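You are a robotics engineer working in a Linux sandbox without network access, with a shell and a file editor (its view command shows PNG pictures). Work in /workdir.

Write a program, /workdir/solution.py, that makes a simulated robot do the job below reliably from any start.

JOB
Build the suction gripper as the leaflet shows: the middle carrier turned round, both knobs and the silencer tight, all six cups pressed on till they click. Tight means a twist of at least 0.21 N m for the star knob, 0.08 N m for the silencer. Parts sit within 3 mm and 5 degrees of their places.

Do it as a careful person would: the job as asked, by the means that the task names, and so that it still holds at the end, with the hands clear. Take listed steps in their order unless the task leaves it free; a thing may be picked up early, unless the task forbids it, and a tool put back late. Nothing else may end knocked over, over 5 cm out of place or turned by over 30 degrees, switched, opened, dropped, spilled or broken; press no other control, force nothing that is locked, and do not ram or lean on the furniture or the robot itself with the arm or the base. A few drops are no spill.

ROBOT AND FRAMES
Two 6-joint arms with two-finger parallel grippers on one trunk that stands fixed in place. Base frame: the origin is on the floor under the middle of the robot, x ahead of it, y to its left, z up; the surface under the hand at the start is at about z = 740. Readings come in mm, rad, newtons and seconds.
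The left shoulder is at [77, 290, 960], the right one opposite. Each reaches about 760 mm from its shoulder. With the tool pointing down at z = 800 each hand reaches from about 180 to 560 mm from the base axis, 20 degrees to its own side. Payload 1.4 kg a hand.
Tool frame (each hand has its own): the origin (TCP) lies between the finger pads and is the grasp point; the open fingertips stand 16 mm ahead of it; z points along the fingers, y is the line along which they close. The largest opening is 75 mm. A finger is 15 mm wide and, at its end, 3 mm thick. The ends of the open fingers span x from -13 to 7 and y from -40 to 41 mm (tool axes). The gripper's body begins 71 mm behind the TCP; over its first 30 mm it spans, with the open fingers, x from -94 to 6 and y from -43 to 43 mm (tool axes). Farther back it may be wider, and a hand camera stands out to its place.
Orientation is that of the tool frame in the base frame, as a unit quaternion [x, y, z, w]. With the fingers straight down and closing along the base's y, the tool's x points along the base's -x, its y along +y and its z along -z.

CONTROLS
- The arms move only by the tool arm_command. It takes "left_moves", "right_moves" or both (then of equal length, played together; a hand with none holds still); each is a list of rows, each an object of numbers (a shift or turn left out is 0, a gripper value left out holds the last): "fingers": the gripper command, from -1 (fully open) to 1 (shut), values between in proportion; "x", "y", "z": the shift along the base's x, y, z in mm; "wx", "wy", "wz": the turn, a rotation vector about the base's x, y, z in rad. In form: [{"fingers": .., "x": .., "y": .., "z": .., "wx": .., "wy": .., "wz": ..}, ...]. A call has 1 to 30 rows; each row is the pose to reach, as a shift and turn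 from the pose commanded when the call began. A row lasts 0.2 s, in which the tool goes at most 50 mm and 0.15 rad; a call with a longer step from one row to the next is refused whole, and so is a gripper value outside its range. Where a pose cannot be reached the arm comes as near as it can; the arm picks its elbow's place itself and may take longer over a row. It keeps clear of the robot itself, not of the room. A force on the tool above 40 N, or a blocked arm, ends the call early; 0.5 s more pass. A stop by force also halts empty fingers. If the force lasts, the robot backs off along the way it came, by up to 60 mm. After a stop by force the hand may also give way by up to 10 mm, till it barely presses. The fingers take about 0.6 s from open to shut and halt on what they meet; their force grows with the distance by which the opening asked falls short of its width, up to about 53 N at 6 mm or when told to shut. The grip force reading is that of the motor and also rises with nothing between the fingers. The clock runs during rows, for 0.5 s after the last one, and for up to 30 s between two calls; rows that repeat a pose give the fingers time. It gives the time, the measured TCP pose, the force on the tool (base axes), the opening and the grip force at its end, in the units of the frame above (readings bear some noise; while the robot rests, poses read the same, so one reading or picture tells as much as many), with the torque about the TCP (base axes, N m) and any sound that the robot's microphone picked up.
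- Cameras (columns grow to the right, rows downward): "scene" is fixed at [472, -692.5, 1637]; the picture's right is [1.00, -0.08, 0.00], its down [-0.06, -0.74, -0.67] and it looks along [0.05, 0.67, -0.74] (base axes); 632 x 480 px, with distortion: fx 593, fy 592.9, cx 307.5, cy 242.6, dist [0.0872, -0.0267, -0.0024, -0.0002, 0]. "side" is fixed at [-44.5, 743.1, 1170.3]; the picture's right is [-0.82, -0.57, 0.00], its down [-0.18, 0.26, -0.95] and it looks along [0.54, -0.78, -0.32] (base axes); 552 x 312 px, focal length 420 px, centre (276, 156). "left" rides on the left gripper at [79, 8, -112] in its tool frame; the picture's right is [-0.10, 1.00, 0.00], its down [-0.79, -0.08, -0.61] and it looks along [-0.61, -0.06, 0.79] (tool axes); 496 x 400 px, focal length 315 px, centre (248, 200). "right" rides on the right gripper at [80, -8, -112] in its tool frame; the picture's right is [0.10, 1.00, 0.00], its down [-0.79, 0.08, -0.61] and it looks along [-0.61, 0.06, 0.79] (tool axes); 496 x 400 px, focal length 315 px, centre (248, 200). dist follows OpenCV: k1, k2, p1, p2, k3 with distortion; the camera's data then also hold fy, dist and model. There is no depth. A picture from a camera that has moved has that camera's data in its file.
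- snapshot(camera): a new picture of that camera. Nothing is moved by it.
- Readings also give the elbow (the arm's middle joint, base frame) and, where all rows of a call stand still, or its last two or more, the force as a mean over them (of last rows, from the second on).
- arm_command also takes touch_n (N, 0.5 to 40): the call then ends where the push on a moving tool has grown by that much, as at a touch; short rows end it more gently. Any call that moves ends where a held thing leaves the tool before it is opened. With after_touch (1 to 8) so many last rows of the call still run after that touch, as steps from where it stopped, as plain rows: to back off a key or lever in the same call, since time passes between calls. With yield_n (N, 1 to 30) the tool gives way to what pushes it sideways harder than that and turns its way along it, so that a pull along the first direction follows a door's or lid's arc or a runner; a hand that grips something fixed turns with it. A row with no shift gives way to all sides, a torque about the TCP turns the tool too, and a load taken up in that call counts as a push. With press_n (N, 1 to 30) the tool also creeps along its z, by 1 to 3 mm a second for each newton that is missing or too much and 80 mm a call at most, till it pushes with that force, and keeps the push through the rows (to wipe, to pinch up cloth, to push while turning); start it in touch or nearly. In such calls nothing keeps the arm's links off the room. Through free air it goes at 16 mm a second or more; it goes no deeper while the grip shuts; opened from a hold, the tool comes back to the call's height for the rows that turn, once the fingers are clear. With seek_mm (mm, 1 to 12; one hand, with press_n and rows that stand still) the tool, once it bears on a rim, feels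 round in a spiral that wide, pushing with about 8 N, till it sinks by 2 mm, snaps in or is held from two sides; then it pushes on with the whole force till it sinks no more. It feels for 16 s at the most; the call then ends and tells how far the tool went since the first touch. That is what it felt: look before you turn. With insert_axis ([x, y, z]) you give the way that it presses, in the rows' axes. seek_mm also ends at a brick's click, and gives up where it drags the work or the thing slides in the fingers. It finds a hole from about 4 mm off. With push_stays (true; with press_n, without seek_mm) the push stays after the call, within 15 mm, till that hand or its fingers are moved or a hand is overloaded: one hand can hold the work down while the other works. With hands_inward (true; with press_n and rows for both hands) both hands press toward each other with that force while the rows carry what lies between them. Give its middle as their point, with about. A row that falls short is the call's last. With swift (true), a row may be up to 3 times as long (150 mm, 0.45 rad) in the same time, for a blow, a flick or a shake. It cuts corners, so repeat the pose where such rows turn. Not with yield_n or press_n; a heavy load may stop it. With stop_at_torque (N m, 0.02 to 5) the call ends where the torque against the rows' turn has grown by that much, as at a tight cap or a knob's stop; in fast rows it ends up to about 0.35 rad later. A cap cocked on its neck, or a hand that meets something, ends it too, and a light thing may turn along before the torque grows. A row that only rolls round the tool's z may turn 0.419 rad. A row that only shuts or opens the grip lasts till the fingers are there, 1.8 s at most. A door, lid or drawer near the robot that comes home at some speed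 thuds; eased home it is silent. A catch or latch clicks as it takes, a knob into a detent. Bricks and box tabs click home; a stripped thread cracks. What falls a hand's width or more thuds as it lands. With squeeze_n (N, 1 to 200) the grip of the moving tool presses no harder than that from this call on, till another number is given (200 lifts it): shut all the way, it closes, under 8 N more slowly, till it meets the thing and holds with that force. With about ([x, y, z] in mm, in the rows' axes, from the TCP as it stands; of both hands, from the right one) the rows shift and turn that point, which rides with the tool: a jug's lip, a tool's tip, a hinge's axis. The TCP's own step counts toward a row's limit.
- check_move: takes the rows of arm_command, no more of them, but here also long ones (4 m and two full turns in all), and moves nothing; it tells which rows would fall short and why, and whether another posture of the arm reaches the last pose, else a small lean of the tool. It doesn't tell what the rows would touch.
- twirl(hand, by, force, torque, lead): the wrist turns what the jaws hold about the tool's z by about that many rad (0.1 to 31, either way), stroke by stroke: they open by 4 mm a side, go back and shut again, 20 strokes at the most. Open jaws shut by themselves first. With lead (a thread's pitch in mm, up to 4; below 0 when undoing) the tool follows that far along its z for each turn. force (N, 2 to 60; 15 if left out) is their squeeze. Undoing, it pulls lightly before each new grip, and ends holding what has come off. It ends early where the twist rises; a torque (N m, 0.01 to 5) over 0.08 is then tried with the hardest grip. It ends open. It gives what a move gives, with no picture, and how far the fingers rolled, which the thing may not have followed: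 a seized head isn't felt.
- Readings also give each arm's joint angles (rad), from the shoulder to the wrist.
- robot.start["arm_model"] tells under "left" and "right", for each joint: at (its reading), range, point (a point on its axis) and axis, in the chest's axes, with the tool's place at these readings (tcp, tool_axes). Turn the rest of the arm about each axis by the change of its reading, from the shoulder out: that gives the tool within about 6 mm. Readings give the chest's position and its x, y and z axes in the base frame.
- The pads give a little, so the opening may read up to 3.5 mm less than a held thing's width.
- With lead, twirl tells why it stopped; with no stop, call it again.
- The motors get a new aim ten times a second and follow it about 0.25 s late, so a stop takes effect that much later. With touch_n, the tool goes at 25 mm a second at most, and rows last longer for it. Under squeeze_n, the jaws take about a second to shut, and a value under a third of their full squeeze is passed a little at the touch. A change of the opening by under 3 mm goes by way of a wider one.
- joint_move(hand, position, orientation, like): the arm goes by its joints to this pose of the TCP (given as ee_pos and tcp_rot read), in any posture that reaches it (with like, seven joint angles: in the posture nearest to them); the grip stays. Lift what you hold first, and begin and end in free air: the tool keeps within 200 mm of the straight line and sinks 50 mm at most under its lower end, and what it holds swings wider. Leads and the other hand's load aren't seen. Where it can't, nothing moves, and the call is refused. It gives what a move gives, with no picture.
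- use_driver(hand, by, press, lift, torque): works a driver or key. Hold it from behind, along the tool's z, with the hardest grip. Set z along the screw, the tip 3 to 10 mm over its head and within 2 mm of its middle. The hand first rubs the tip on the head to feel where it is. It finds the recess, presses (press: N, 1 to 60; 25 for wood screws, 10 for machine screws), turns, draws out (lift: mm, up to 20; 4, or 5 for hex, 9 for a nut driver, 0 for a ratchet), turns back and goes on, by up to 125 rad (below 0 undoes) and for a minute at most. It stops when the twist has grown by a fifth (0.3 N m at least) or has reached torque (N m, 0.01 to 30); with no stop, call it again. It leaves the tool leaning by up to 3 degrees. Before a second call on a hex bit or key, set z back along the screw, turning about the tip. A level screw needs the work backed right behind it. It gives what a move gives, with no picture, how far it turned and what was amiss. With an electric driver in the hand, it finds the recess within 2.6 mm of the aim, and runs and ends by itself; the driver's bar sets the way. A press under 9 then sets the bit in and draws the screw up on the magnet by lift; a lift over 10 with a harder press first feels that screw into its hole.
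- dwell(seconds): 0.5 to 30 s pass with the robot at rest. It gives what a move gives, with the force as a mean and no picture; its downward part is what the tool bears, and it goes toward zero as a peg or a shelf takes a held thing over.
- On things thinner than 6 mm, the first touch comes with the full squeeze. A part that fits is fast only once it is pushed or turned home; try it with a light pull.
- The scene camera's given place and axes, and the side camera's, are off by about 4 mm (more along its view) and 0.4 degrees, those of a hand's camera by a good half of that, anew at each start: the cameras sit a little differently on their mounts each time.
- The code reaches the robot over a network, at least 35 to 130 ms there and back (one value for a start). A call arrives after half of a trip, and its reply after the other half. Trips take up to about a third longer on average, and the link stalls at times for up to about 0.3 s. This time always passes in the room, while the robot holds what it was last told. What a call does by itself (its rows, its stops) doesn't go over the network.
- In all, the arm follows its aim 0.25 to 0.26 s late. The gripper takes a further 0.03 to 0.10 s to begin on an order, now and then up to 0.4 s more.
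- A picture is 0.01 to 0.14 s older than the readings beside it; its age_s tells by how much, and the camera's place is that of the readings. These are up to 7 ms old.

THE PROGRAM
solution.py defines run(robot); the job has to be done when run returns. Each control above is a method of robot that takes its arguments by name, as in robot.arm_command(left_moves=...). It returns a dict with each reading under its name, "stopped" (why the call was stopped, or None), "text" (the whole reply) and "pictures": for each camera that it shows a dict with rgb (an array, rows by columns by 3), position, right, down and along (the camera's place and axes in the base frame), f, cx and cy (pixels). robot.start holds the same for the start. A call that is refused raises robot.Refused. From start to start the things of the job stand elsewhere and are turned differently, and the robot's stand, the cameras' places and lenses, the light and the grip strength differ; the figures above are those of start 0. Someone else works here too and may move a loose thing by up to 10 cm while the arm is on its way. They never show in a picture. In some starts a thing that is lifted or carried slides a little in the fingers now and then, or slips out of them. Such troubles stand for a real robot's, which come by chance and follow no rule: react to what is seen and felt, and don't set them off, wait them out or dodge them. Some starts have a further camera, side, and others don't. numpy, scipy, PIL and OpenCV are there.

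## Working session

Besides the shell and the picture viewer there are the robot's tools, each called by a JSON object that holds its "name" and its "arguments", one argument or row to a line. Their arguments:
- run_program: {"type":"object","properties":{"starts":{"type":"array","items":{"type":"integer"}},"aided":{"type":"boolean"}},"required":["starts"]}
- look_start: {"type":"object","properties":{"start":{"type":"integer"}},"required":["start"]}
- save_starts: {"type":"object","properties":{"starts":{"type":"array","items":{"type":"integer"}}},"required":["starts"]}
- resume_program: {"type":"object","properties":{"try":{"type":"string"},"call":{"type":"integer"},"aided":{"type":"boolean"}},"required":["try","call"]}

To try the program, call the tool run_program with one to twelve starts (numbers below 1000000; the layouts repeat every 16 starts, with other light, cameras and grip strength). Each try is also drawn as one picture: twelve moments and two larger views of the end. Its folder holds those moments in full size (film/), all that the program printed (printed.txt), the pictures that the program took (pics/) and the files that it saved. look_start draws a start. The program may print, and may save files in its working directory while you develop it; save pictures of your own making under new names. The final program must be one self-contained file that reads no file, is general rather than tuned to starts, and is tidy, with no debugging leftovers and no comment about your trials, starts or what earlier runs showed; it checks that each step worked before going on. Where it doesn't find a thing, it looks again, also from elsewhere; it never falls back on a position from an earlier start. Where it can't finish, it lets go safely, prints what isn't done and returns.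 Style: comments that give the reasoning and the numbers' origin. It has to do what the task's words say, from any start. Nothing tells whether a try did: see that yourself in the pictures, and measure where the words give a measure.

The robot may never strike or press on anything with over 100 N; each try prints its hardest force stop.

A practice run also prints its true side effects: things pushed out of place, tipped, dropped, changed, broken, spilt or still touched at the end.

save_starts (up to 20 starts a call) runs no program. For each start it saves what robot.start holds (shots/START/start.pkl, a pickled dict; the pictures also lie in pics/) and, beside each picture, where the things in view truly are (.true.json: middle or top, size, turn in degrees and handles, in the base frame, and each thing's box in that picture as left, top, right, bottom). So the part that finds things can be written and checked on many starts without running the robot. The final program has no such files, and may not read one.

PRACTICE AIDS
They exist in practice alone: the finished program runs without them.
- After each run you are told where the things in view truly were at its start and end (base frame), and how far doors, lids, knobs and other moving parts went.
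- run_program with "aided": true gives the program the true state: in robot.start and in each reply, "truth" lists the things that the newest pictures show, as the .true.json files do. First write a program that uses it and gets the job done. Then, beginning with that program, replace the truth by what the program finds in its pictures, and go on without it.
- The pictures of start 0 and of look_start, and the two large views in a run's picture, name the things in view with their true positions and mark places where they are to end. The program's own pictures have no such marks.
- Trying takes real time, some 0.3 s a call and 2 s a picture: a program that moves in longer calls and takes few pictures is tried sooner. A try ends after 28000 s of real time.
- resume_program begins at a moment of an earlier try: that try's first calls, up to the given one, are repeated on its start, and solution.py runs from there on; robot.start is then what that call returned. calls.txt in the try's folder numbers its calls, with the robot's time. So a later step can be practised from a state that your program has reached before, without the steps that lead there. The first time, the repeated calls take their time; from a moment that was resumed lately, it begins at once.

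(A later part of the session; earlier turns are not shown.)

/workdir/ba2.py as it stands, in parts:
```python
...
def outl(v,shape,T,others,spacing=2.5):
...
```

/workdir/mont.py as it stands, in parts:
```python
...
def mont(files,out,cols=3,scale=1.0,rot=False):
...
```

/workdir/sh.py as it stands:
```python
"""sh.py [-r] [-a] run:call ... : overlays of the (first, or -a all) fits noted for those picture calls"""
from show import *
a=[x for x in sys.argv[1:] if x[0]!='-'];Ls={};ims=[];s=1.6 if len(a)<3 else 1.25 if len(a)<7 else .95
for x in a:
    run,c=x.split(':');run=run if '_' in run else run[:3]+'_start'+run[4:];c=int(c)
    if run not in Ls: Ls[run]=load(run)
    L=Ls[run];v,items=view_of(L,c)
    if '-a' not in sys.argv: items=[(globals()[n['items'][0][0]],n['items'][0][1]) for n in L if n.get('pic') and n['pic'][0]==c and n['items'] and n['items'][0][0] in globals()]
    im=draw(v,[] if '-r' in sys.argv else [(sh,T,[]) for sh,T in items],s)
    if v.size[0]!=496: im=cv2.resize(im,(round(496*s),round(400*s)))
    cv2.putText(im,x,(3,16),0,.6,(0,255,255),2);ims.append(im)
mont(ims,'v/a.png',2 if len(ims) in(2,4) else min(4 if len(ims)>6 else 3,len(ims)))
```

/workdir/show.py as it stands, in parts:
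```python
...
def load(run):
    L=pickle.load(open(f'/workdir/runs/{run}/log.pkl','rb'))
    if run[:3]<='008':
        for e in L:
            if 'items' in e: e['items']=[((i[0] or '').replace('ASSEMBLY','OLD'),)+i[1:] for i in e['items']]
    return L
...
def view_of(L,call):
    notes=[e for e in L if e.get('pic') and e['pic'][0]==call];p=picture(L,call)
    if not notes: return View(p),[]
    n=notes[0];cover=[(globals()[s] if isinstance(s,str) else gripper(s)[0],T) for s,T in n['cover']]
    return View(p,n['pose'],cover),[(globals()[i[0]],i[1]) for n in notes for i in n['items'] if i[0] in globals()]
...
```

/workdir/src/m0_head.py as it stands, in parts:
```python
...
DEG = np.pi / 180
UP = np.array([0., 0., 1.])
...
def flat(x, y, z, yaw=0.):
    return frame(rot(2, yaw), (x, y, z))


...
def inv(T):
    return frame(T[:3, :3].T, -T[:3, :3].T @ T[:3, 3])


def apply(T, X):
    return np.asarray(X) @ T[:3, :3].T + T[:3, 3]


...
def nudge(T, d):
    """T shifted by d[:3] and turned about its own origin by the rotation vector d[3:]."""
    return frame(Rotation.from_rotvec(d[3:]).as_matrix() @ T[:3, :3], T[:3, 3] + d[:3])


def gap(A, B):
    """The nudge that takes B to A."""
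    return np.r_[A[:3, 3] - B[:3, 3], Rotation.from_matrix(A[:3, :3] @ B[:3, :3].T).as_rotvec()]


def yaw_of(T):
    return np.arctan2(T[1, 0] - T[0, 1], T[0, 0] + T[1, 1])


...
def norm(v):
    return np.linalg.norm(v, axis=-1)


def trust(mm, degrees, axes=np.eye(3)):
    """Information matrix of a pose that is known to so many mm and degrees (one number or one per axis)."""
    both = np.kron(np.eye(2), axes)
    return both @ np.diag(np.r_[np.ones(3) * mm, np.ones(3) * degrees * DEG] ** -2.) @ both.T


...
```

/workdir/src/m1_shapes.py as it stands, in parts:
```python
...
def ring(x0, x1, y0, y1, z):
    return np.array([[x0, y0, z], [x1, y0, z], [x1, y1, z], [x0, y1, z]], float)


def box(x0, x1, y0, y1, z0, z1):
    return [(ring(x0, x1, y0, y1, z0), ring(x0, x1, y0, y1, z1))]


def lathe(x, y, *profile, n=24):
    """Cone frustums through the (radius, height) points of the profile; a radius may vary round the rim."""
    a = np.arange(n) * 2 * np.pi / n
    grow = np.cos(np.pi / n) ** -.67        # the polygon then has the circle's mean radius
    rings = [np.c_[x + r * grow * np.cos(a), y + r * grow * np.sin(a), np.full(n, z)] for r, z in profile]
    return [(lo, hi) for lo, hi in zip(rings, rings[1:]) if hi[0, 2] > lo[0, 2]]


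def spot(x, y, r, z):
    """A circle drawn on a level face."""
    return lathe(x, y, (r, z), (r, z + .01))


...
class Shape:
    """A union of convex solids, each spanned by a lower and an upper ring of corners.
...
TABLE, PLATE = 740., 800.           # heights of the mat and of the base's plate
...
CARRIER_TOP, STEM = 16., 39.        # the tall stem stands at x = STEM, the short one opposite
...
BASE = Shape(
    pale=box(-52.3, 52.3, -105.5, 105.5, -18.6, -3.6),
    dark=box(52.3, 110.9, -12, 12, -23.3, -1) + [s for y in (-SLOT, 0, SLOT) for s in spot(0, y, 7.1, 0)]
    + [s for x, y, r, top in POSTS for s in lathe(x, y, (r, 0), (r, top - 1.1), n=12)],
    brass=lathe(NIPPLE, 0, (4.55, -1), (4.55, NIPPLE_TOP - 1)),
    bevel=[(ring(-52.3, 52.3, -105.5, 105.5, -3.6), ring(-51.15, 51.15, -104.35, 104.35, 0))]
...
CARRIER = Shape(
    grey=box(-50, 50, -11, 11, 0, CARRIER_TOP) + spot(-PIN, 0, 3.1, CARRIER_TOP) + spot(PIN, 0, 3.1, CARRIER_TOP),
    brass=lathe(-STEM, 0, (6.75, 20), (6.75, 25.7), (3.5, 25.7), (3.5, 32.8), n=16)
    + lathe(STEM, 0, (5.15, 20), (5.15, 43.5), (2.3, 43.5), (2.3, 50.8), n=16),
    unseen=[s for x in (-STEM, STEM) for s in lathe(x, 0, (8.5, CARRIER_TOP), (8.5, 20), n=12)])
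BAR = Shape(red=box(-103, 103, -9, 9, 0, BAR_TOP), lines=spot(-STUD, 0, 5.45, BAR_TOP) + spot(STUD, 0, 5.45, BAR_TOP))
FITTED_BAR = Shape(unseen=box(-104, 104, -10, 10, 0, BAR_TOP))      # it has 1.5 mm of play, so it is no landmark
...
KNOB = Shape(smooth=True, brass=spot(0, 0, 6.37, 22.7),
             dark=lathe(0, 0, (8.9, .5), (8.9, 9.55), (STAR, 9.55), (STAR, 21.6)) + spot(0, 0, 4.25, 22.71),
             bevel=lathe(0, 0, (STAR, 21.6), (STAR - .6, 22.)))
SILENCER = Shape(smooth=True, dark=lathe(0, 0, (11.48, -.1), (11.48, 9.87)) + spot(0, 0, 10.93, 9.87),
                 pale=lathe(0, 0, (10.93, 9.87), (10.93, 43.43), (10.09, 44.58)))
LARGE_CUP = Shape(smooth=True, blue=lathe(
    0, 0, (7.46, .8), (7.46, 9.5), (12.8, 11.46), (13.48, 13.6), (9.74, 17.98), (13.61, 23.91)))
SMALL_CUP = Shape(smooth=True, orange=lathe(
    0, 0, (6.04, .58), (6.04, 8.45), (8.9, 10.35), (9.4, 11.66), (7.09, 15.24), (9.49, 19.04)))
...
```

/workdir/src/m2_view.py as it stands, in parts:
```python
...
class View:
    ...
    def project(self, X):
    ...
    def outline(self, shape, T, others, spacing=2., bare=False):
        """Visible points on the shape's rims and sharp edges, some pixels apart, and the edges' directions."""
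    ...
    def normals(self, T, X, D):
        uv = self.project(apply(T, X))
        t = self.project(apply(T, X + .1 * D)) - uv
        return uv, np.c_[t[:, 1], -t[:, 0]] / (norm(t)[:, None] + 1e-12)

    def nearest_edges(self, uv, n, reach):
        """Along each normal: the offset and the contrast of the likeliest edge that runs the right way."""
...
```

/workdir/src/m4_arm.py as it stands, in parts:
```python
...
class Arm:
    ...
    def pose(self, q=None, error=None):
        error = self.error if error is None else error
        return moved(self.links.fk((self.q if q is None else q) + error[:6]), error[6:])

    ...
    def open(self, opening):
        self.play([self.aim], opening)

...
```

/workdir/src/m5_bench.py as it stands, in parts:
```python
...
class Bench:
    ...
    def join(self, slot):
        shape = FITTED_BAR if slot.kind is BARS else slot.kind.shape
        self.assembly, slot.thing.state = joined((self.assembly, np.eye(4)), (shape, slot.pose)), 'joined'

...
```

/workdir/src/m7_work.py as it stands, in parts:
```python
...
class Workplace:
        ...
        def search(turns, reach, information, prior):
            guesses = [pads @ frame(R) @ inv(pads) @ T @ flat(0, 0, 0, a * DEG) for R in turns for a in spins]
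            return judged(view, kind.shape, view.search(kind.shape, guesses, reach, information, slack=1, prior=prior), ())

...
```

View /workdir/v/a.png

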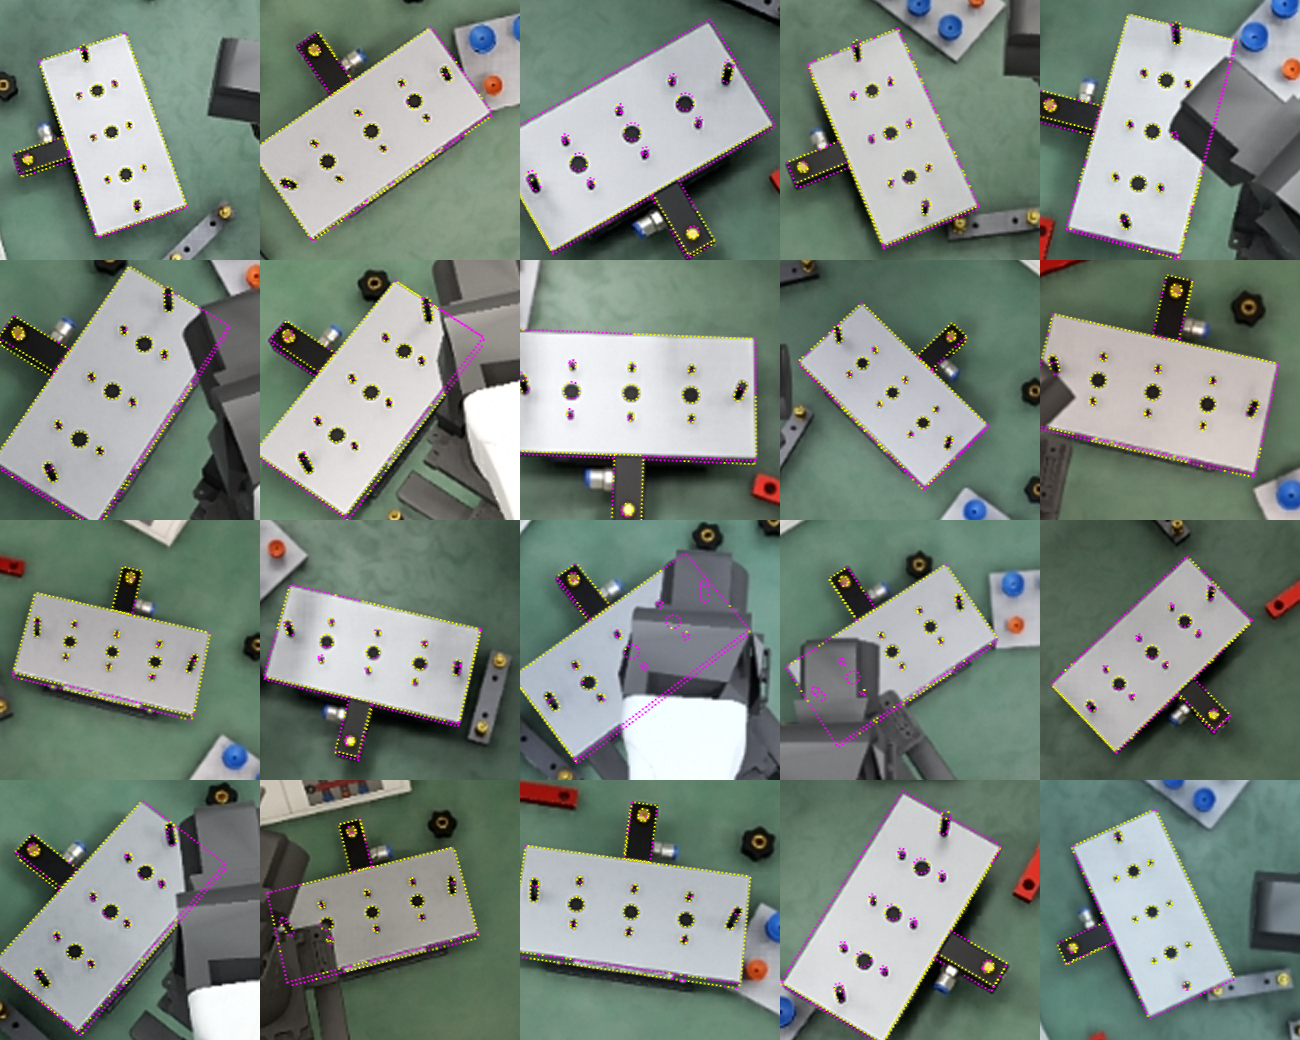

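```bash
cd /workdir; export OMP_NUM_THREADS=1; python3 sh.py 016.21:50 016.21:57 016.7:12 016.21:46
```

```text
(no output)
```

View /workdir/v/a.png

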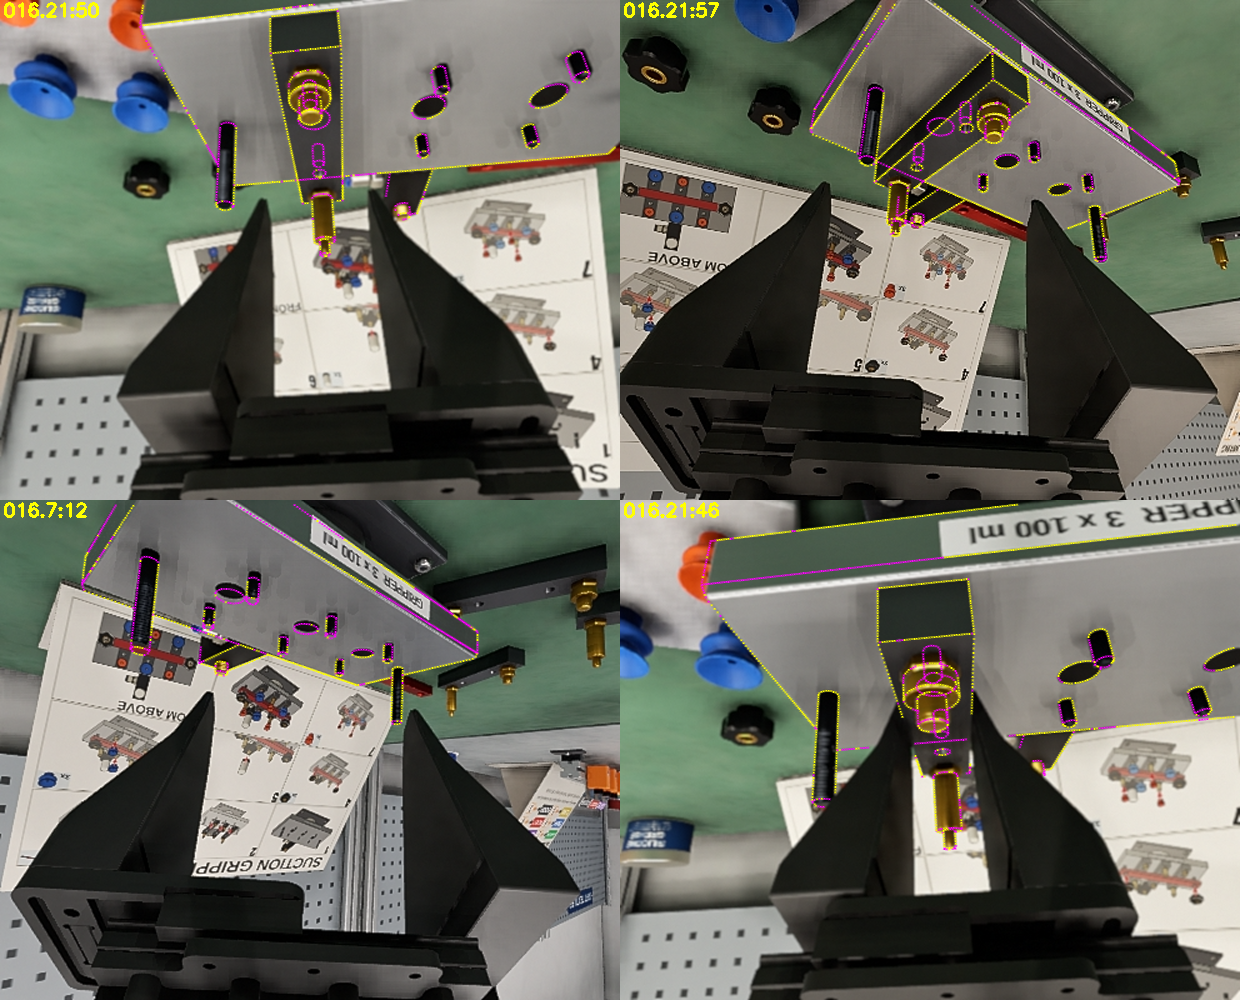

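```bash
cd /workdir; export OMP_NUM_THREADS=1; cat r2.py | head -50; cat e3.py | head -30; cat > u2.py <<'E'
from show import *
rng=np.random.default_rng(0)
for run,c in [('016_start21',50),('016_start21',57),('016_start7',12),('016_start21',46),('016_start9',12)]:
    L=load(run);v,items=view_of(L,c)
    b=[i for i in items if i[0] is BASE][0][1];others=[i for i in items if i[0] is not BASE][:1]
    R=[];t0=time.time()
    for k in range(40):
        T=nudge(b,rng.normal(size=6)*np.r_[2,2,2,.6*DEG,.6*DEG,.6*DEG])
        f=v.search(BASE,[T],6.,trust(5,.7),others,slack=1,prior=b)
        R.append(np.r_[f.share*100,gap(f.pose,b)*[1,1,1,57.3,57.3,57.3]])
    R=np.array(R);R=R[np.argsort(-R[:,0])];print(run,c,(time.time()-t0)/40);print(R[::5])
E
python3 u2.py
```

```text
"""r2.py KINDS runs... : replays gauge fits with the present source; height errors against the truth"""
from r1 import *
HALF=dict(KNOB=11.15,SILENCER=22.5,LARGE_CUP=12,SMALL_CUP=9.5)
def unnudge(F,g): return frame(Rotation.from_rotvec(-g[3:]).as_matrix()@F[:3,:3],F[:3,3]-g[:3])
if __name__=='__main__':
  kinds=sys.argv[1].split(',');slots=leaflet_slots()
  for run in sys.argv[2:]:
    D={}
    for L,e,c,nm,T,B,mid,P,t in cases(run,('gauge',)):
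        if nm not in kinds: continue
        kind=KIND[nm];shape=kind.shape;p=picture(L,c);op,tool=e['cover'][0];v=View(p,e['pose'],[(gripper(op)[0],tool)])
        b=[x for x in L if x['tag']=='base' and x.get('pic') and x['pic'][0]==c][0];asm=globals()[b['items'][0][0]]
        if os.environ.get('RB'): B=v.fit(asm,B,trust(3,.5),[(shape,T)],prior=unnudge(B,b['gap']),reaches=(2,2,1.5,1.5)).pose
        slot=min(slots,key=lambda s:norm(apply(B,s.pose[:3,3])-T[:3,3])+100*(s.kind is not kind));seat=B@slot.pose;G=unnudge(T,e['gap']);others=[(asm,B)]
        spins, spin = ([-20, 0, 20], 20) if kind is KNOBS else ([0], 1)
        fit=judged(v,shape,v.search(shape,[G@flat(0,0,0,a*DEG) for a in spins],5.,trust((1,1,3),(.5,.5,spin)),others,slack=1),others)
        h=height_over(v,shape,fit.pose,seat);true=t['centre'][2]-HALF[nm]-800-slot.pose[2,3]
        yaw=wrap(yaw_of(inv(B)@fit.pose)-t['yaw']*DEG,np.pi/3)/DEG;oy=wrap(yaw_of(inv(B)@T)-t['yaw']*DEG,np.pi/3)/DEG
        ray=mid-v.pose[:3,3];ray/=norm(ray);off=gap(fit.pose,seat)[:3];side=np.cross(UP,ray);side/=norm(side)
        D.setdefault((nm,slot.name,e['pic'][1]),[]).append([h-true,e['height']-true,yaw,oy,norm(off[:2]),off@side,fit.score,e['items'][0][4],np.arccos(-ray[2])/DEG,c,true])
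    for k,R in sorted(D.items()):
        R=np.array(R);print(run[:3]+'.'+run[9:],'%-16s %-5s n=%2d h %4.1f ±%.1f max %.1f (old %4.1f ±%.1f)'%(k[1],k[2],len(R),R[:,0].mean(),R[:,0].std(),abs(R[:,0]).max(),R[:,1].mean(),R[:,1].std()),
            'yaw %4.1f max %.0f (old max %.0f)'%(R[:,2].mean(),abs(R[:,2]).max(),abs(R[:,3]).max()) if k[0]=='KNOB' else '','off %.1f side %.1f score min %.2f (old %.2f) ray %.0f-%.0f'%(R[:,4].max(),abs(R[:,5]).max(),R[:,6].min(),R[:,7].min(),R[:,8].min(),R[:,8].max()))
        if os.environ.get('V'): print(R)
"""e3.py run... : errors of the in-hand / gauge fits against the truth, in the frame of the base as seen in the same picture"""
from show import *
TB=flat(500,30,800)
NAME={'KNOB':'star knob','SILENCER':'silencer','LARGE_CUP':'large suction cup','SMALL_CUP':'small suction cup','CARRIER':'cup carrier','BAR':'clamp bar'}
def cases(run,tags=('in hand','gauge')):
    L=load(run);calls={e['call']:e for e in L if e['tag']=='call'};bases={e['pic'][0]:e for e in L if e['tag']=='base' and e.get('pic')}
    for e in L:
        if e['tag'] in tags and e['pic'][0] in bases:
            c=e['pic'][0];nm,T=e['items'][0][:2];B=bases[c]['items'][0][1];sh=globals()[nm];mid=apply(T,sh.middle)
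            ts=[(apply(B@inv(TB),t['centre']),t) for t in calls[c]['reply'].get('truth',[]) if t['name']==NAME[nm]]
            if not ts: continue
            p,t=min(ts,key=lambda t:norm(t[0]-mid))
            if norm(p-mid)<15: yield L,e,c,nm,T,B,mid,p,t
if __name__=='__main__':
  for run in sys.argv[1:]:
    D={}
    for L,e,c,nm,T,B,mid,p,t in cases(run):
        eye=e['pose'][:3,3];ray=(mid-eye)/norm(mid-eye);side=np.cross(UP,ray);side/=norm(side);up=np.cross(ray,side)
        D.setdefault((nm,e['tag'],e['pic'][1]),[]).append([(mid-p)@ray,(mid-p)@side,(mid-p)@up,np.arccos(-ray[2])/DEG,e.get('slid',0),np.arccos((B[:3,2]@T[:3,2]))/DEG,t['tilt']])
    print(run)
    for k,v in sorted(D.items()):
        v=np.array(v);print('  %-10s %-8s %-5s n=%2d along %5.1f ±%.1f side %4.1f ±%.1f up %4.1f ±%.1f ray %.0f slid %.2f tilt %.1f true %.1f'%(*k,len(v),v[:,0].mean(),v[:,0].std(),v[:,1].mean(),v[:,1].std(),v[:,2].mean(),v[:,2].std(),*v[:,3:].mean(0)))
016_start21 50 0.11816495656967163
[[72.2 -1.6  0.4  0.5 -0.6 -0.6 -1. ]
 [57.8 -0.  -0.   0.   0.1  0.   0.1]
 [57.4 -0.1 -0.   0.   0.1 -0.   0.2]
 [56.8 -0.1 -0.   0.   0.1  0.   0.1]
 [56.6 -0.1 -0.   0.   0.1 -0.   0.2]
 [56.5 -0.1 -0.   0.   0.1 -0.   0.2]
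 [56.2 -0.1 -0.   0.   0.1 -0.   0.2]
 [55.8 -0.1 -0.   0.   0.1 -0.   0.1]]
016_start21 57 0.10918226242065429
[[57.1 -0.   0.   0.   0.   0.   0. ]
 [56.5  0.   0.   0.   0.   0.  -0. ]
 [56.4  0.   0.  -0.   0.   0.  -0. ]
 [56.3  0.   0.  -0.   0.   0.1  0. ]
 [56.2  0.   0.   0.   0.   0.  -0. ]
 [56.1  0.   0.  -0.   0.   0.  -0. ]
 [55.8  0.   0.   0.   0.   0.1 -0. ]
 [55.2  0.   0.  -0.   0.   0.1 -0. ]]
016_start7 12 0.10884246826171876
[[66.5 -0.6 -0.1 -1.8  1.2 -0.8 -0.2]
 [66.2 -0.6 -0.1 -1.8  1.2 -0.8 -0.2]
 [50.4  0.  -0.   0.2 -0.1  0.2  0.1]
 [49.4 -0.1 -0.1  0.3 -0.2  0.2  0. ]
 [48.  -0.5 -0.3  0.4 -0.1  0.  -0.1]
 [47.4 -0.2 -0.2  0.3 -0.1  0.1 -0. ]
 [47.1 -0.4 -0.3  0.4 -0.2  0.1 -0.1]
 [46.7 -0.3 -0.2  0.2 -0.1  0.  -0.1]]
016_start21 46 0.13184378743171693
[[70.7  0.   0.   0.  -0.  -0.  -0. ]
 [70.3  0.   0.   0.  -0.  -0.  -0. ]
 [70.2 -0.   0.   0.  -0.  -0.   0. ]
 [70.1 -0.   0.   0.   0.   0.   0. ]
 [70.  -0.   0.   0.  -0.   0.   0. ]
 [69.9 -0.   0.   0.  -0.   0.   0. ]
 [69.6 -0.   0.   0.  -0.  -0.  -0. ]
 [57.7 -0.1 -0.2  1.6  0.4  2.2  0.2]]
016_start9 12 0.09825139045715332
[[64.4 -0.  -0.2 -1.7  0.1 -2.1  0.1]
 [53.5 -0.  -0.   0.  -0.   0.  -0. ]
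 [53.2 -0.  -0.   0.  -0.   0.  -0. ]
 [53.1 -0.2 -0.   0.1 -0.   0.  -0. ]
 [53.1 -0.2 -0.1  0.2 -0.   0.1 -0. ]
 [53.  -0.1 -0.   0.1 -0.   0.  -0. ]
 [52.9 -0.2 -0.   0.1 -0.   0.  -0. ]
 [52.8 -0.3 -0.1  0.2 -0.   0.1 -0. ]]
```

```bash
cd /workdir; export OMP_NUM_THREADS=1; cat > u3.py <<'E'
from show import *
ims=[]
for run,c,P in [('016_start21',46,(-52,-100,-5)),('016_start21',46,(-52,-20,-5)),('016_start21',57,(-52,-100,-5)),('016_start21',57,(-52,50,-5)),('016_start7',12,(-52,0,-5)),('016_start7',12,(0,-105,-5)),('016_start21',50,(0,-105,-5)),('016_start21',50,(52,60,-5))]:
    L=load(run);v,items=view_of(L,c)
    b=[i for i in items if i[0] is BASE][0][1]
    s=8;im=cv2.resize(v.rgb[:,:,::-1],None,fx=s,fy=s,interpolation=cv2.INTER_CUBIC)
    X,D=v.outline(BASE,b,[],spacing=4.)
    for p in v.project(apply(b,X)): cv2.circle(im,tuple(np.round((p+.5)*s-.5).astype(int)),2,(255,0,255),-1)
    u=np.clip((v.project(apply(b,P))*s).astype(int),200,v.size*s-200)
    ims.append(im[u[1]-200:u[1]+200,u[0]-200:u[0]+200][::-1,::-1].copy())
mont(ims,'v/a.png',4)
E
python3 u3.py
```

```text
(no output)
```

View /workdir/v/a.png

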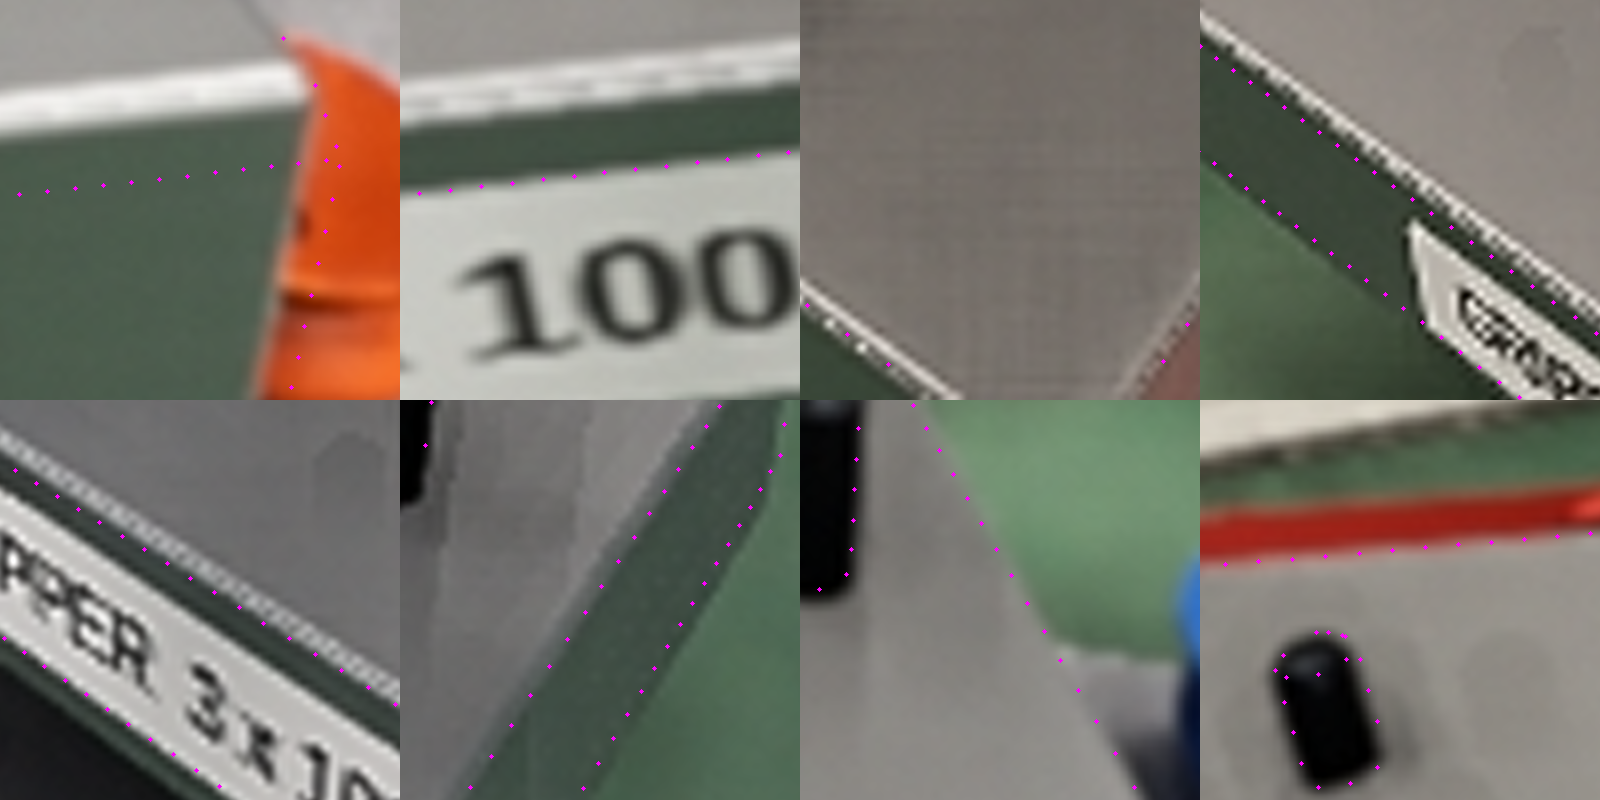

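```bash
cd /workdir; wc -l ba2.py q*.py pf2.py; cat ba2.py; sed -n 1,60p q3.py
```

```text
   86 ba2.py
    6 q1.py
    6 q2.py
    7 q3.py
   26 q4.py
   72 pf2.py
  203 total
from show import *
import scipy.sparse as sp
def bevelled(hx,hy,b,z0,b0):
    r=lambda d,z:ring(-hx+d,hx-d,-hy+d,hy-d,z)
    return [(r(0,z0),r(0,-b0)),(r(0,-b0),r(b,0))]
Shape.BEVEL=3.7
P0=dict(ox=0,lift=0,hx=52.2,hy=105.2,b=1.5,bz=1,th=18,slot=50.6,pin=21,pr=2.45,ph=10.7,pc=.7,st=90,sr=3.5,sh=40.8,sc=.7,dr=7,nx=98,nr=4.8,nz=7,nc=.7,ex=111.4,ey=12,ez=-1.6,eb=-24,
  stem=39,r1=6.55,z1=25.6,p1=3.6,t1=33,c1=.7,r2=5.3,z2=43.5,p2=2.3,t2=51,c2=.7,hr=2.9,ch=16,br=5,bh=12,bias=0)
def shapes(p):
    g=type('G',(),p)
    base=Shape(pale=box(-g.hx+g.ox,g.hx+g.ox,-g.hy,g.hy,-g.th,-g.bz),
      dark=box(g.hx,g.ex,-g.ey,g.ey,g.eb,g.ez)+[s for y in(-g.slot,0,g.slot) for s in spot(0,y,g.dr,0)]
       +[s for y in(-g.slot,0,g.slot) for x in(-g.pin,g.pin) for s in lathe(x,y,(g.pr,0),(g.pr,g.ph-g.pc),(g.pr-g.pc,g.ph),n=12)]
       +[s for y in(-g.st,g.st) for s in lathe(0,y,(g.sr,0),(g.sr,g.sh-g.sc),(g.sr-g.sc,g.sh),n=16)],
      brass=lathe(g.nx,0,(g.nr,g.ez),(g.nr,g.nz-g.nc),(g.nr-g.nc,g.nz)),
      unseen=box(-56, 56, -56, 56, TABLE - PLATE, -52) + box(-25, 25, -25, 25, -52, -18) + box(63, 83, -36, 0, -21, -3))
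    car=Shape(grey=box(-50,50,-11,11,0,g.ch)+spot(-g.pin,0,g.hr,g.ch)+spot(g.pin,0,g.hr,g.ch),
      brass=lathe(-g.stem,0,(g.r1,20),(g.r1,g.z1),(g.p1,g.z1),(g.p1,g.t1-g.c1),(g.p1-g.c1,g.t1),n=16)+lathe(g.stem,0,(g.r2,20),(g.r2,g.z2),(g.p2,g.z2),(g.p2,g.t2-g.c2),(g.p2-g.c2,g.t2),n=16),
      unseen=[s for x in (-STEM, STEM) for s in lathe(x, 0, (8.5, CARRIER_TOP), (8.5, 20), n=12)])
    bar=Shape(red=box(-103,103,-9,9,0,g.bh),lines=spot(-g.st,0,g.br,g.bh)+spot(g.st,0,g.br,g.bh))
    return [(base,np.eye(4))]+[(car,flat(0,y*g.slot,g.lift,np.pi*(y==0))) for y in(-1,0,1)]+[(bar,flat(0,0,g.ch+g.lift,np.pi/2))]
def outl(v,shape,T,others,spacing=2.5):
    planes = shape.planes.reshape(-1, 4)
    front = np.r_[planes[:, :3] @ apply(inv(T), v.pose[:3, 3]) > planes[:, 3], True]
    a, b, f, g, sharp = shape.edges.T
    keep = (front[f] != front[g]) | (front[f] & (sharp > 0));a,b=a[keep],b[keep]
    A, B = shape.corners[a], shape.corners[b]
    length = np.minimum(norm(v.project(apply(T, A)) - v.project(apply(T, B))), 900) + 1e-9
    end = np.cumsum(length);along = np.arange(spacing / 2, end[-1], spacing);e = np.searchsorted(end, along)
    fr=((end[e] - along) / length[e])[:, None];X = B[e] + (A - B)[e] * fr
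    ok = v.visible(shape, T, X, others);D = (A - B)[e[ok]]
    return a[e][ok],b[e][ok],fr[ok],X[ok],D/norm(D)[:,None]
if __name__=='__main__':
  pics=[]
  for run in sys.argv[1:]:
    L=load(run);last=None
    for e in L:
        if e['tag'] in('base','calibrate') and e.get('pic') and e['pic'][1]!='scene' and e['items'][0][2]>.5:
            v,items=view_of(L,e['call']);B=e['items'][0][1];name=e['items'][0][0]
            n={'BASE':0,'ASSEMBLY26':1,'ASSEMBLY35':2,'ASSEMBLY44':3}.get(name,4)
            rel=inv(B)@v.pose
            if last is not None and norm(gap(rel,last)[:3])<8: continue
            last=rel
            held=[(s,inv(B)@T) for s,T in items if s in(CARRIER,BAR,KNOB)]
            v.cover=[(s,inv(B)@T) for s,T in v.cover]+held;v.pose=rel
            use=[k for k in range(n+1) if not(run=='008_start2' and k==2)]
            if run=='008_start2' and n>=2: v.cover.append((CARRIER,flat(0,0,0)))
            pics.append((run,e['call'],v,use))
  print(len(pics));p=dict(P0);names=list(p);runs=sorted({x[0] for x in pics});off={(r,k):np.zeros(3) for r in runs for k in range(1,5)};keys=list(off)
  N=len(names)+3*len(keys)
  for it,reach in enumerate([3,2,2,2,2,2]+[1.5]*6):
    S=shapes(p);C=[apply(T,s.corners) for s,T in S]
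    dC=[]
    for n in names:
        S2=shapes({**p,n:p[n]+.01});dC.append([(apply(T,s.corners)-c)*100 for (s,T),c in zip(S2,C)])
    dC=[np.array([d[k] for d in dC]) for k in range(5)]
    H=np.zeros((N,N));g=np.zeros(N);back=[];tot=0;cnt=0
    for run,call,v,use in pics:
        poses={k:(S[k][1] if k==0 else flat(*(S[k][1][:3,3]+[*off[run,k][:2],0]),yaw_of(S[k][1])+off[run,k][2]/50)) for k in use}
        Js,Jc,r,w=[],[],[],[]
        for k in use:
            T=poses[k];a,b,fr,X,D=outl(v,S[k][0],T,[(S[j][0],poses[j]) for j in use if j!=k])
            if not len(X): continue
            uv,n=v.normals(T,X,D);o,c=v.nearest_edges(uv,n,reach);W=apply(T,X);Pc=apply(inv(v.pose),W)
            at=(uv+o[:,None]*n).astype(np.float32)[None];pol=np.sign(sum(cv2.remap(gg,at,None,cv2.INTER_LINEAR)[0].sum(1)*n[:,i] for i,gg in enumerate((v.gx,v.gy))))
            o=o-p['bias']*pol
            m=n*v.f/Pc[:,2:];pull=np.c_[m,-(m*Pc[:,:2]).sum(1)/Pc[:,2]]@v.pose[:3,:3].T
            J=np.zeros((len(X),N));J[:,:len(names)]=np.einsum('pkj,kj->kp',dC[k][:,b]*(1-fr)+dC[k][:,a]*fr,pull);J[:,names.index('bias')]=pol
            if k:
                i=len(names)+3*keys.index((run,k));J[:,i:i+2]=pull[:,:2];J[:,i+2]=np.cross(W-T[:3,3],pull)[:,2]/50
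            Js.append(J);Jc.append(np.c_[pull,np.cross(W,pull)]);r.append(o);w.append(c/(c+15)/(1+(o/(.3*reach))**2)/.36)
            tot+=((c>0)&(abs(o)<.5)).sum();cnt+=len(o)
        J,K,r,w=map(np.concatenate,(Js,Jc,r,w));A=np.linalg.inv(K.T@(K*w[:,None])+trust(5,2));Bm=K.T@(J*w[:,None]);gc=K.T@(w*r)
        H+=J.T@(J*w[:,None])-Bm.T@A@Bm;g+=J.T@(w*r)-Bm.T@A@gc;back.append((A,Bm,gc))
    x=np.r_[[p[n]-P0[n] for n in names],np.concatenate([off[k] for k in keys])]
    pri=np.r_[[{'ch':.01,'bh':.01,'t2':.05,'lift':.001,'bias':.003}.get(n,.3) for n in names],np.full(3*len(keys),.1)]**-2.
    d=np.linalg.solve(H+np.diag(pri),g-pri*x)
    for i,n in enumerate(names): p[n]+=d[i]
    for n in('b','pc','sc','nc','c1','c2','bz'): p[n]=float(np.clip(p[n],.1,3.6))
    for i,k in enumerate(keys): off[k]=off[k]+d[len(names)+3*i:][:3]
    for (run,call,v,use),(A,Bm,gc) in zip(pics,back):
        v.pose=inv(nudge(np.eye(4),A@(gc-Bm@d)))@v.pose
    print(it,'%.3f'%(tot/cnt),' '.join('%s=%.2f'%kv for kv in p.items()),flush=True)
  for k in keys:
    if abs(off[k]).max()>.001: print(k,['%.2f'%a for a in off[k]])
  pickle.dump(p,open('ba.pkl','wb'))
from show import *
L=load(sys.argv[1]);np.set_printoptions(precision=3);a,b=int(sys.argv[2]),int(sys.argv[3])
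st=L[0]['reply'];K={s:Linkage(st,s) for s in('left','right')}
for e in L:
    if e['tag']=='play' and a<=e['call']<=b:
        c=[x for x in L if x['tag']=='call' and x['call']==e['call']][0];r=c['reply'];s=e['side'];k=K[s]
        print(e['call'],len(c['kw'][s+'_moves']),'aim',np.round(e['aim'],2),np.round(k.fk(e['aim'])[:3,3]),'is',np.round(k.fk(e['q'])[:3,3]),np.round((e['aim']-e['q'])*1e3),'w',r[s+'_gripper_width'],r[s+'_ft_force'],[l for l in r['text'].split('\n') if l and not l.startswith(('left_','right_','chest','clock'))])
```

```bash
cd /workdir; export OMP_NUM_THREADS=1; cat > ba3.py <<'E'
from show import *
from ba2 import outl
P0=dict(ox=0,hx=52.3,hy=105.3,b=1.3,bz=1.3,th=20,slot=50.6,pin=21,pr=2.6,ph=10.8,pc=1.1,st=90.2,sr=3.6,sh=40.9,dr=7.1,nx=97.5,nr=4.55,nz=7.4,ex=110.9,ey=12,ez=-1,eb=-23.3,
  stem=39,r1=6.75,z1=25.7,p1=3.5,t1=32.8,r2=5.15,z2=43.5,p2=2.3,t2=50.8,hr=3.1,ch=16,l0=-45,l1=45,lt=-3.6,lb=-16.6)
def shapes(p,side=True):
    g=type('G',(),p)
    posts=[(x, y, g.pr, g.ph) for y in (-g.slot, 0, g.slot) for x in (-g.pin, g.pin)]+[(0, y, g.sr, g.sh) for y in (-g.st, g.st)]
    x0,x1=-g.hx+g.ox,g.hx+g.ox
    plate=box(x0,x1,-g.hy,g.hy,-g.th,-g.bz)
    label=np.array([[x0-.1,y,z] for y,z in((g.l0,g.lt),(g.l1,g.lt),(g.l1,g.lb),(g.l0,g.lb),(g.l0,g.lt))])
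    base=Shape(wires=[label] if side else [],pale=plate if side else [],
      dark=box(x1,g.ex,-g.ey,g.ey,g.eb,g.ez)+[s for y in(-g.slot,0,g.slot) for s in spot(0,y,g.dr,0)]+[s for x, y, r, top in posts for s in lathe(x, y, (r, 0), (r, top - g.pc), n=12)],
      brass=lathe(g.nx,0,(g.nr,g.ez),(g.nr,g.nz-1)),
      bevel=[(ring(x0,x1,-g.hy,g.hy,-g.bz),ring(x0+g.b,x1-g.b,-g.hy+g.b,g.hy-g.b,0))]+[s for x, y, r, top in posts + [(g.nx, 0, g.nr, g.nz)] for s in lathe(x, y, (r, top - g.pc), (r - g.pc, top), n=12)],
      unseen=([] if side else plate)+box(-56, 56, -56, 56, TABLE - PLATE, -52) + box(-25, 25, -25, 25, -52, -18) + box(63, 83, -36, 0, -21, -3))
    car=Shape(grey=box(-50,50,-11,11,0,g.ch)+spot(-g.pin,0,g.hr,g.ch)+spot(g.pin,0,g.hr,g.ch),
      brass=lathe(-g.stem,0,(g.r1,20),(g.r1,g.z1),(g.p1,g.z1),(g.p1,g.t1),n=16)+lathe(g.stem,0,(g.r2,20),(g.r2,g.z2),(g.p2,g.z2),(g.p2,g.t2),n=16),
      unseen=[s for x in (-STEM, STEM) for s in lathe(x, 0, (8.5, CARRIER_TOP), (8.5, 20), n=12)])
    return [(base,np.eye(4))]+[(car,flat(0,y*g.slot,0,np.pi*(y==0))) for y in(-1,0,1)]
TB=flat(500,30,800);NAME={'star knob':(KNOB,11.15),'silencer':(SILENCER,22.5),'large suction cup':(LARGE_CUP,12),'small suction cup':(SMALL_CUP,9.5)}
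def pictures(runs,apart=15):
  pics=[]
  for run in runs:
    L=load(run);last=[];calls={e['call']:e for e in L if e['tag']=='call'}
    for e in L:
        if e['tag'] in('base','calibrate') and e.get('pic') and e['pic'][1]!='scene' and e['items'][0][2]>.45:
            B=e['items'][0][1];name=e['items'][0][0];n={'BASE':0,'ASSEMBLY':4}.get(name) if name in('BASE',) else {0:1,1:2,2:3}.get([k for k in globals() if k.startswith('ASSEMBLY')].index(name),4)
            rel=inv(B)@e['pose']
            if any(norm(gap(rel,l)[:3])<apart for l in last): continue
            last.append(rel);v,items=view_of(L,e['call'])
            held=[(s,inv(B)@T) for s,T in items if s in(CARRIER,BAR,KNOB,SILENCER,LARGE_CUP,SMALL_CUP)][:1]
            for t in calls[e['call']]['reply'].get('truth',[]):
                if t['name'] in NAME and t['centre'][2]>815: held.append((NAME[t['name']][0],inv(TB)@flat(*(np.array(t['centre'])-UP*NAME[t['name']][1]))))
            if n==4: held.append((FITTED_BAR,flat(0,0,16,np.pi/2)))
            v.cover=[(s,inv(B)@T) for s,T in v.cover]+held;v.pose=rel;v.responses={}
            pics.append((run,e['call'],v,list(range(min(n,3)+1))))
  return pics
if __name__=='__main__':
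  pics=pictures(sys.argv[1:],25)
  print(len(pics));p=dict(P0);names=list(p);runs=sorted({x[0] for x in pics});off={(r,k):np.zeros(3) for r in runs for k in range(1,4)};keys=list(off)
  N=len(names)+3*len(keys)
  for it,reach in enumerate([3,2,2,4,4,3,3,2,2,2]+[1.5]*4):
    side=it>2;S=shapes(p,side);C=[apply(T,s.corners) for s,T in S]
    dC=[]
    for n in names:
        S2=shapes({**p,n:p[n]+.01},side);dC.append([(apply(T,s.corners)-c)*100 for (s,T),c in zip(S2,C)])
    dC=[np.array([d[k] for d in dC]) for k in range(4)]
    H=np.zeros((N,N));g=np.zeros(N);back=[];tot=0;cnt=0
    for run,call,v,use in pics:
        poses={k:(S[k][1] if k==0 else flat(*(S[k][1][:3,3]+[*off[run,k][:2],0]),yaw_of(S[k][1])+off[run,k][2]/50)) for k in use}
        Js,Jc,r,w=[],[],[],[]
        for k in use:
            T=poses[k];a,b,fr,X,D=outl(v,S[k][0],T,[(S[j][0],poses[j]) for j in use if j!=k])
            if not len(X): continue
            uv,n=v.normals(T,X,D);o,c=v.nearest_edges(uv,n,reach);W=apply(T,X);Pc=apply(inv(v.pose),W)
            m=n*v.f/Pc[:,2:];pull=np.c_[m,-(m*Pc[:,:2]).sum(1)/Pc[:,2]]@v.pose[:3,:3].T
            J=np.zeros((len(X),N));J[:,:len(names)]=np.einsum('pkj,kj->kp',dC[k][:,b]*(1-fr)+dC[k][:,a]*fr,pull)
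            if k:
                i=len(names)+3*keys.index((run,k));J[:,i:i+2]=pull[:,:2];J[:,i+2]=np.cross(W-T[:3,3],pull)[:,2]/50
            Js.append(J);Jc.append(np.c_[pull,np.cross(W,pull)]);r.append(o);w.append(c/(c+15)/(1+(o/(.3*reach))**2)/.36)
            tot+=((c>0)&(abs(o)<.5)).sum();cnt+=len(o)
        J,K,r,w=map(np.concatenate,(Js,Jc,r,w));A=np.linalg.inv(K.T@(K*w[:,None])+trust(5,2));Bm=K.T@(J*w[:,None]);gc=K.T@(w*r)
        H+=J.T@(J*w[:,None])-Bm.T@A@Bm;g+=J.T@(w*r)-Bm.T@A@gc;back.append((A,Bm,gc))
    x=np.r_[[p[n]-P0[n] for n in names],np.concatenate([off[k] for k in keys])]
    pri=np.r_[[{'ch':.01,'t2':.05,'l0':5,'l1':5,'th':1}.get(n,.3) for n in names],np.full(3*len(keys),.1)]**-2.
    d=np.linalg.solve(H+np.diag(pri),g-pri*x)
    if 3<=it<6:
        d[:]=0
        ix=[names.index(n) for n in('th','l0','l1','lt','lb')];H2=np.zeros((N,N))
        d[ix]=np.linalg.solve((H+np.diag(pri))[np.ix_(ix,ix)],(g-pri*x)[ix])
    for i,n in enumerate(names): p[n]+=d[i]
    for i,k in enumerate(keys): off[k]=off[k]+d[len(names)+3*i:][:3]
    for (run,call,v,use),(A,Bm,gc) in zip(pics,back):
        if not 3<=it<6: v.pose=inv(nudge(np.eye(4),A@(gc-Bm@d)))@v.pose
    if it in(2,5,9,13): print(it,'%.3f'%(tot/cnt),' '.join('%s=%.2f'%kv for kv in p.items()),flush=True)
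  pickle.dump((p,{(r,c):v.pose for r,c,v,u in pics}),open('ba3.pkl','wb'))
E
time python3 ba3.py 016_start{6,7,8,9,12,13,14,17,21} 015_start{0,2,4}
```

```text
460
2 0.711 ox=-0.04 hx=51.75 hy=104.94 b=0.74 bz=2.36 th=20.00 slot=50.57 pin=21.00 pr=2.92 ph=10.76 pc=0.85 st=90.10 sr=3.82 sh=40.81 dr=7.49 nx=97.47 nr=4.52 nz=7.37 ex=111.19 ey=12.33 ez=-0.69 eb=-23.40 stem=38.95 r1=6.71 z1=25.60 p1=3.55 t1=32.62 r2=5.28 z2=43.55 p2=2.41 t2=50.55 hr=3.31 ch=15.99 l0=-45.00 l1=45.00 lt=-3.60 lb=-16.60
5 0.589 ox=-0.04 hx=51.75 hy=104.94 b=0.74 bz=2.36 th=19.68 slot=50.57 pin=21.00 pr=2.92 ph=10.76 pc=0.85 st=90.10 sr=3.82 sh=40.81 dr=7.49 nx=97.47 nr=4.52 nz=7.37 ex=111.19 ey=12.33 ez=-0.69 eb=-23.40 stem=38.95 r1=6.71 z1=25.60 p1=3.55 t1=32.62 r2=5.28 z2=43.55 p2=2.41 t2=50.55 hr=3.31 ch=15.99 l0=-45.32 l1=45.16 lt=-5.24 lb=-17.53
9 0.720 ox=-0.09 hx=51.72 hy=104.68 b=0.61 bz=0.91 th=19.14 slot=50.57 pin=21.02 pr=2.94 ph=10.76 pc=0.88 st=90.07 sr=3.82 sh=40.83 dr=7.50 nx=97.60 nr=4.52 nz=7.32 ex=111.27 ey=12.36 ez=-0.71 eb=-23.45 stem=38.95 r1=6.71 z1=25.59 p1=3.58 t1=32.59 r2=5.30 z2=43.60 p2=2.44 t2=50.50 hr=3.31 ch=15.99 l0=-45.23 l1=45.13 lt=-4.62 lb=-16.79
13 0.721 ox=-0.10 hx=51.72 hy=104.67 b=0.62 bz=0.89 th=19.16 slot=50.57 pin=21.02 pr=2.95 ph=10.78 pc=0.94 st=90.07 sr=3.83 sh=40.89 dr=7.51 nx=97.66 nr=4.54 nz=7.27 ex=111.28 ey=12.37 ez=-0.74 eb=-23.43 stem=38.95 r1=6.72 z1=25.61 p1=3.56 t1=32.60 r2=5.30 z2=43.63 p2=2.46 t2=50.51 hr=3.32 ch=16.00 l0=-45.23 l1=45.11 lt=-4.60 lb=-16.75
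real	4m50.592s
user	4m40.216s
sys	0m5.431s
```

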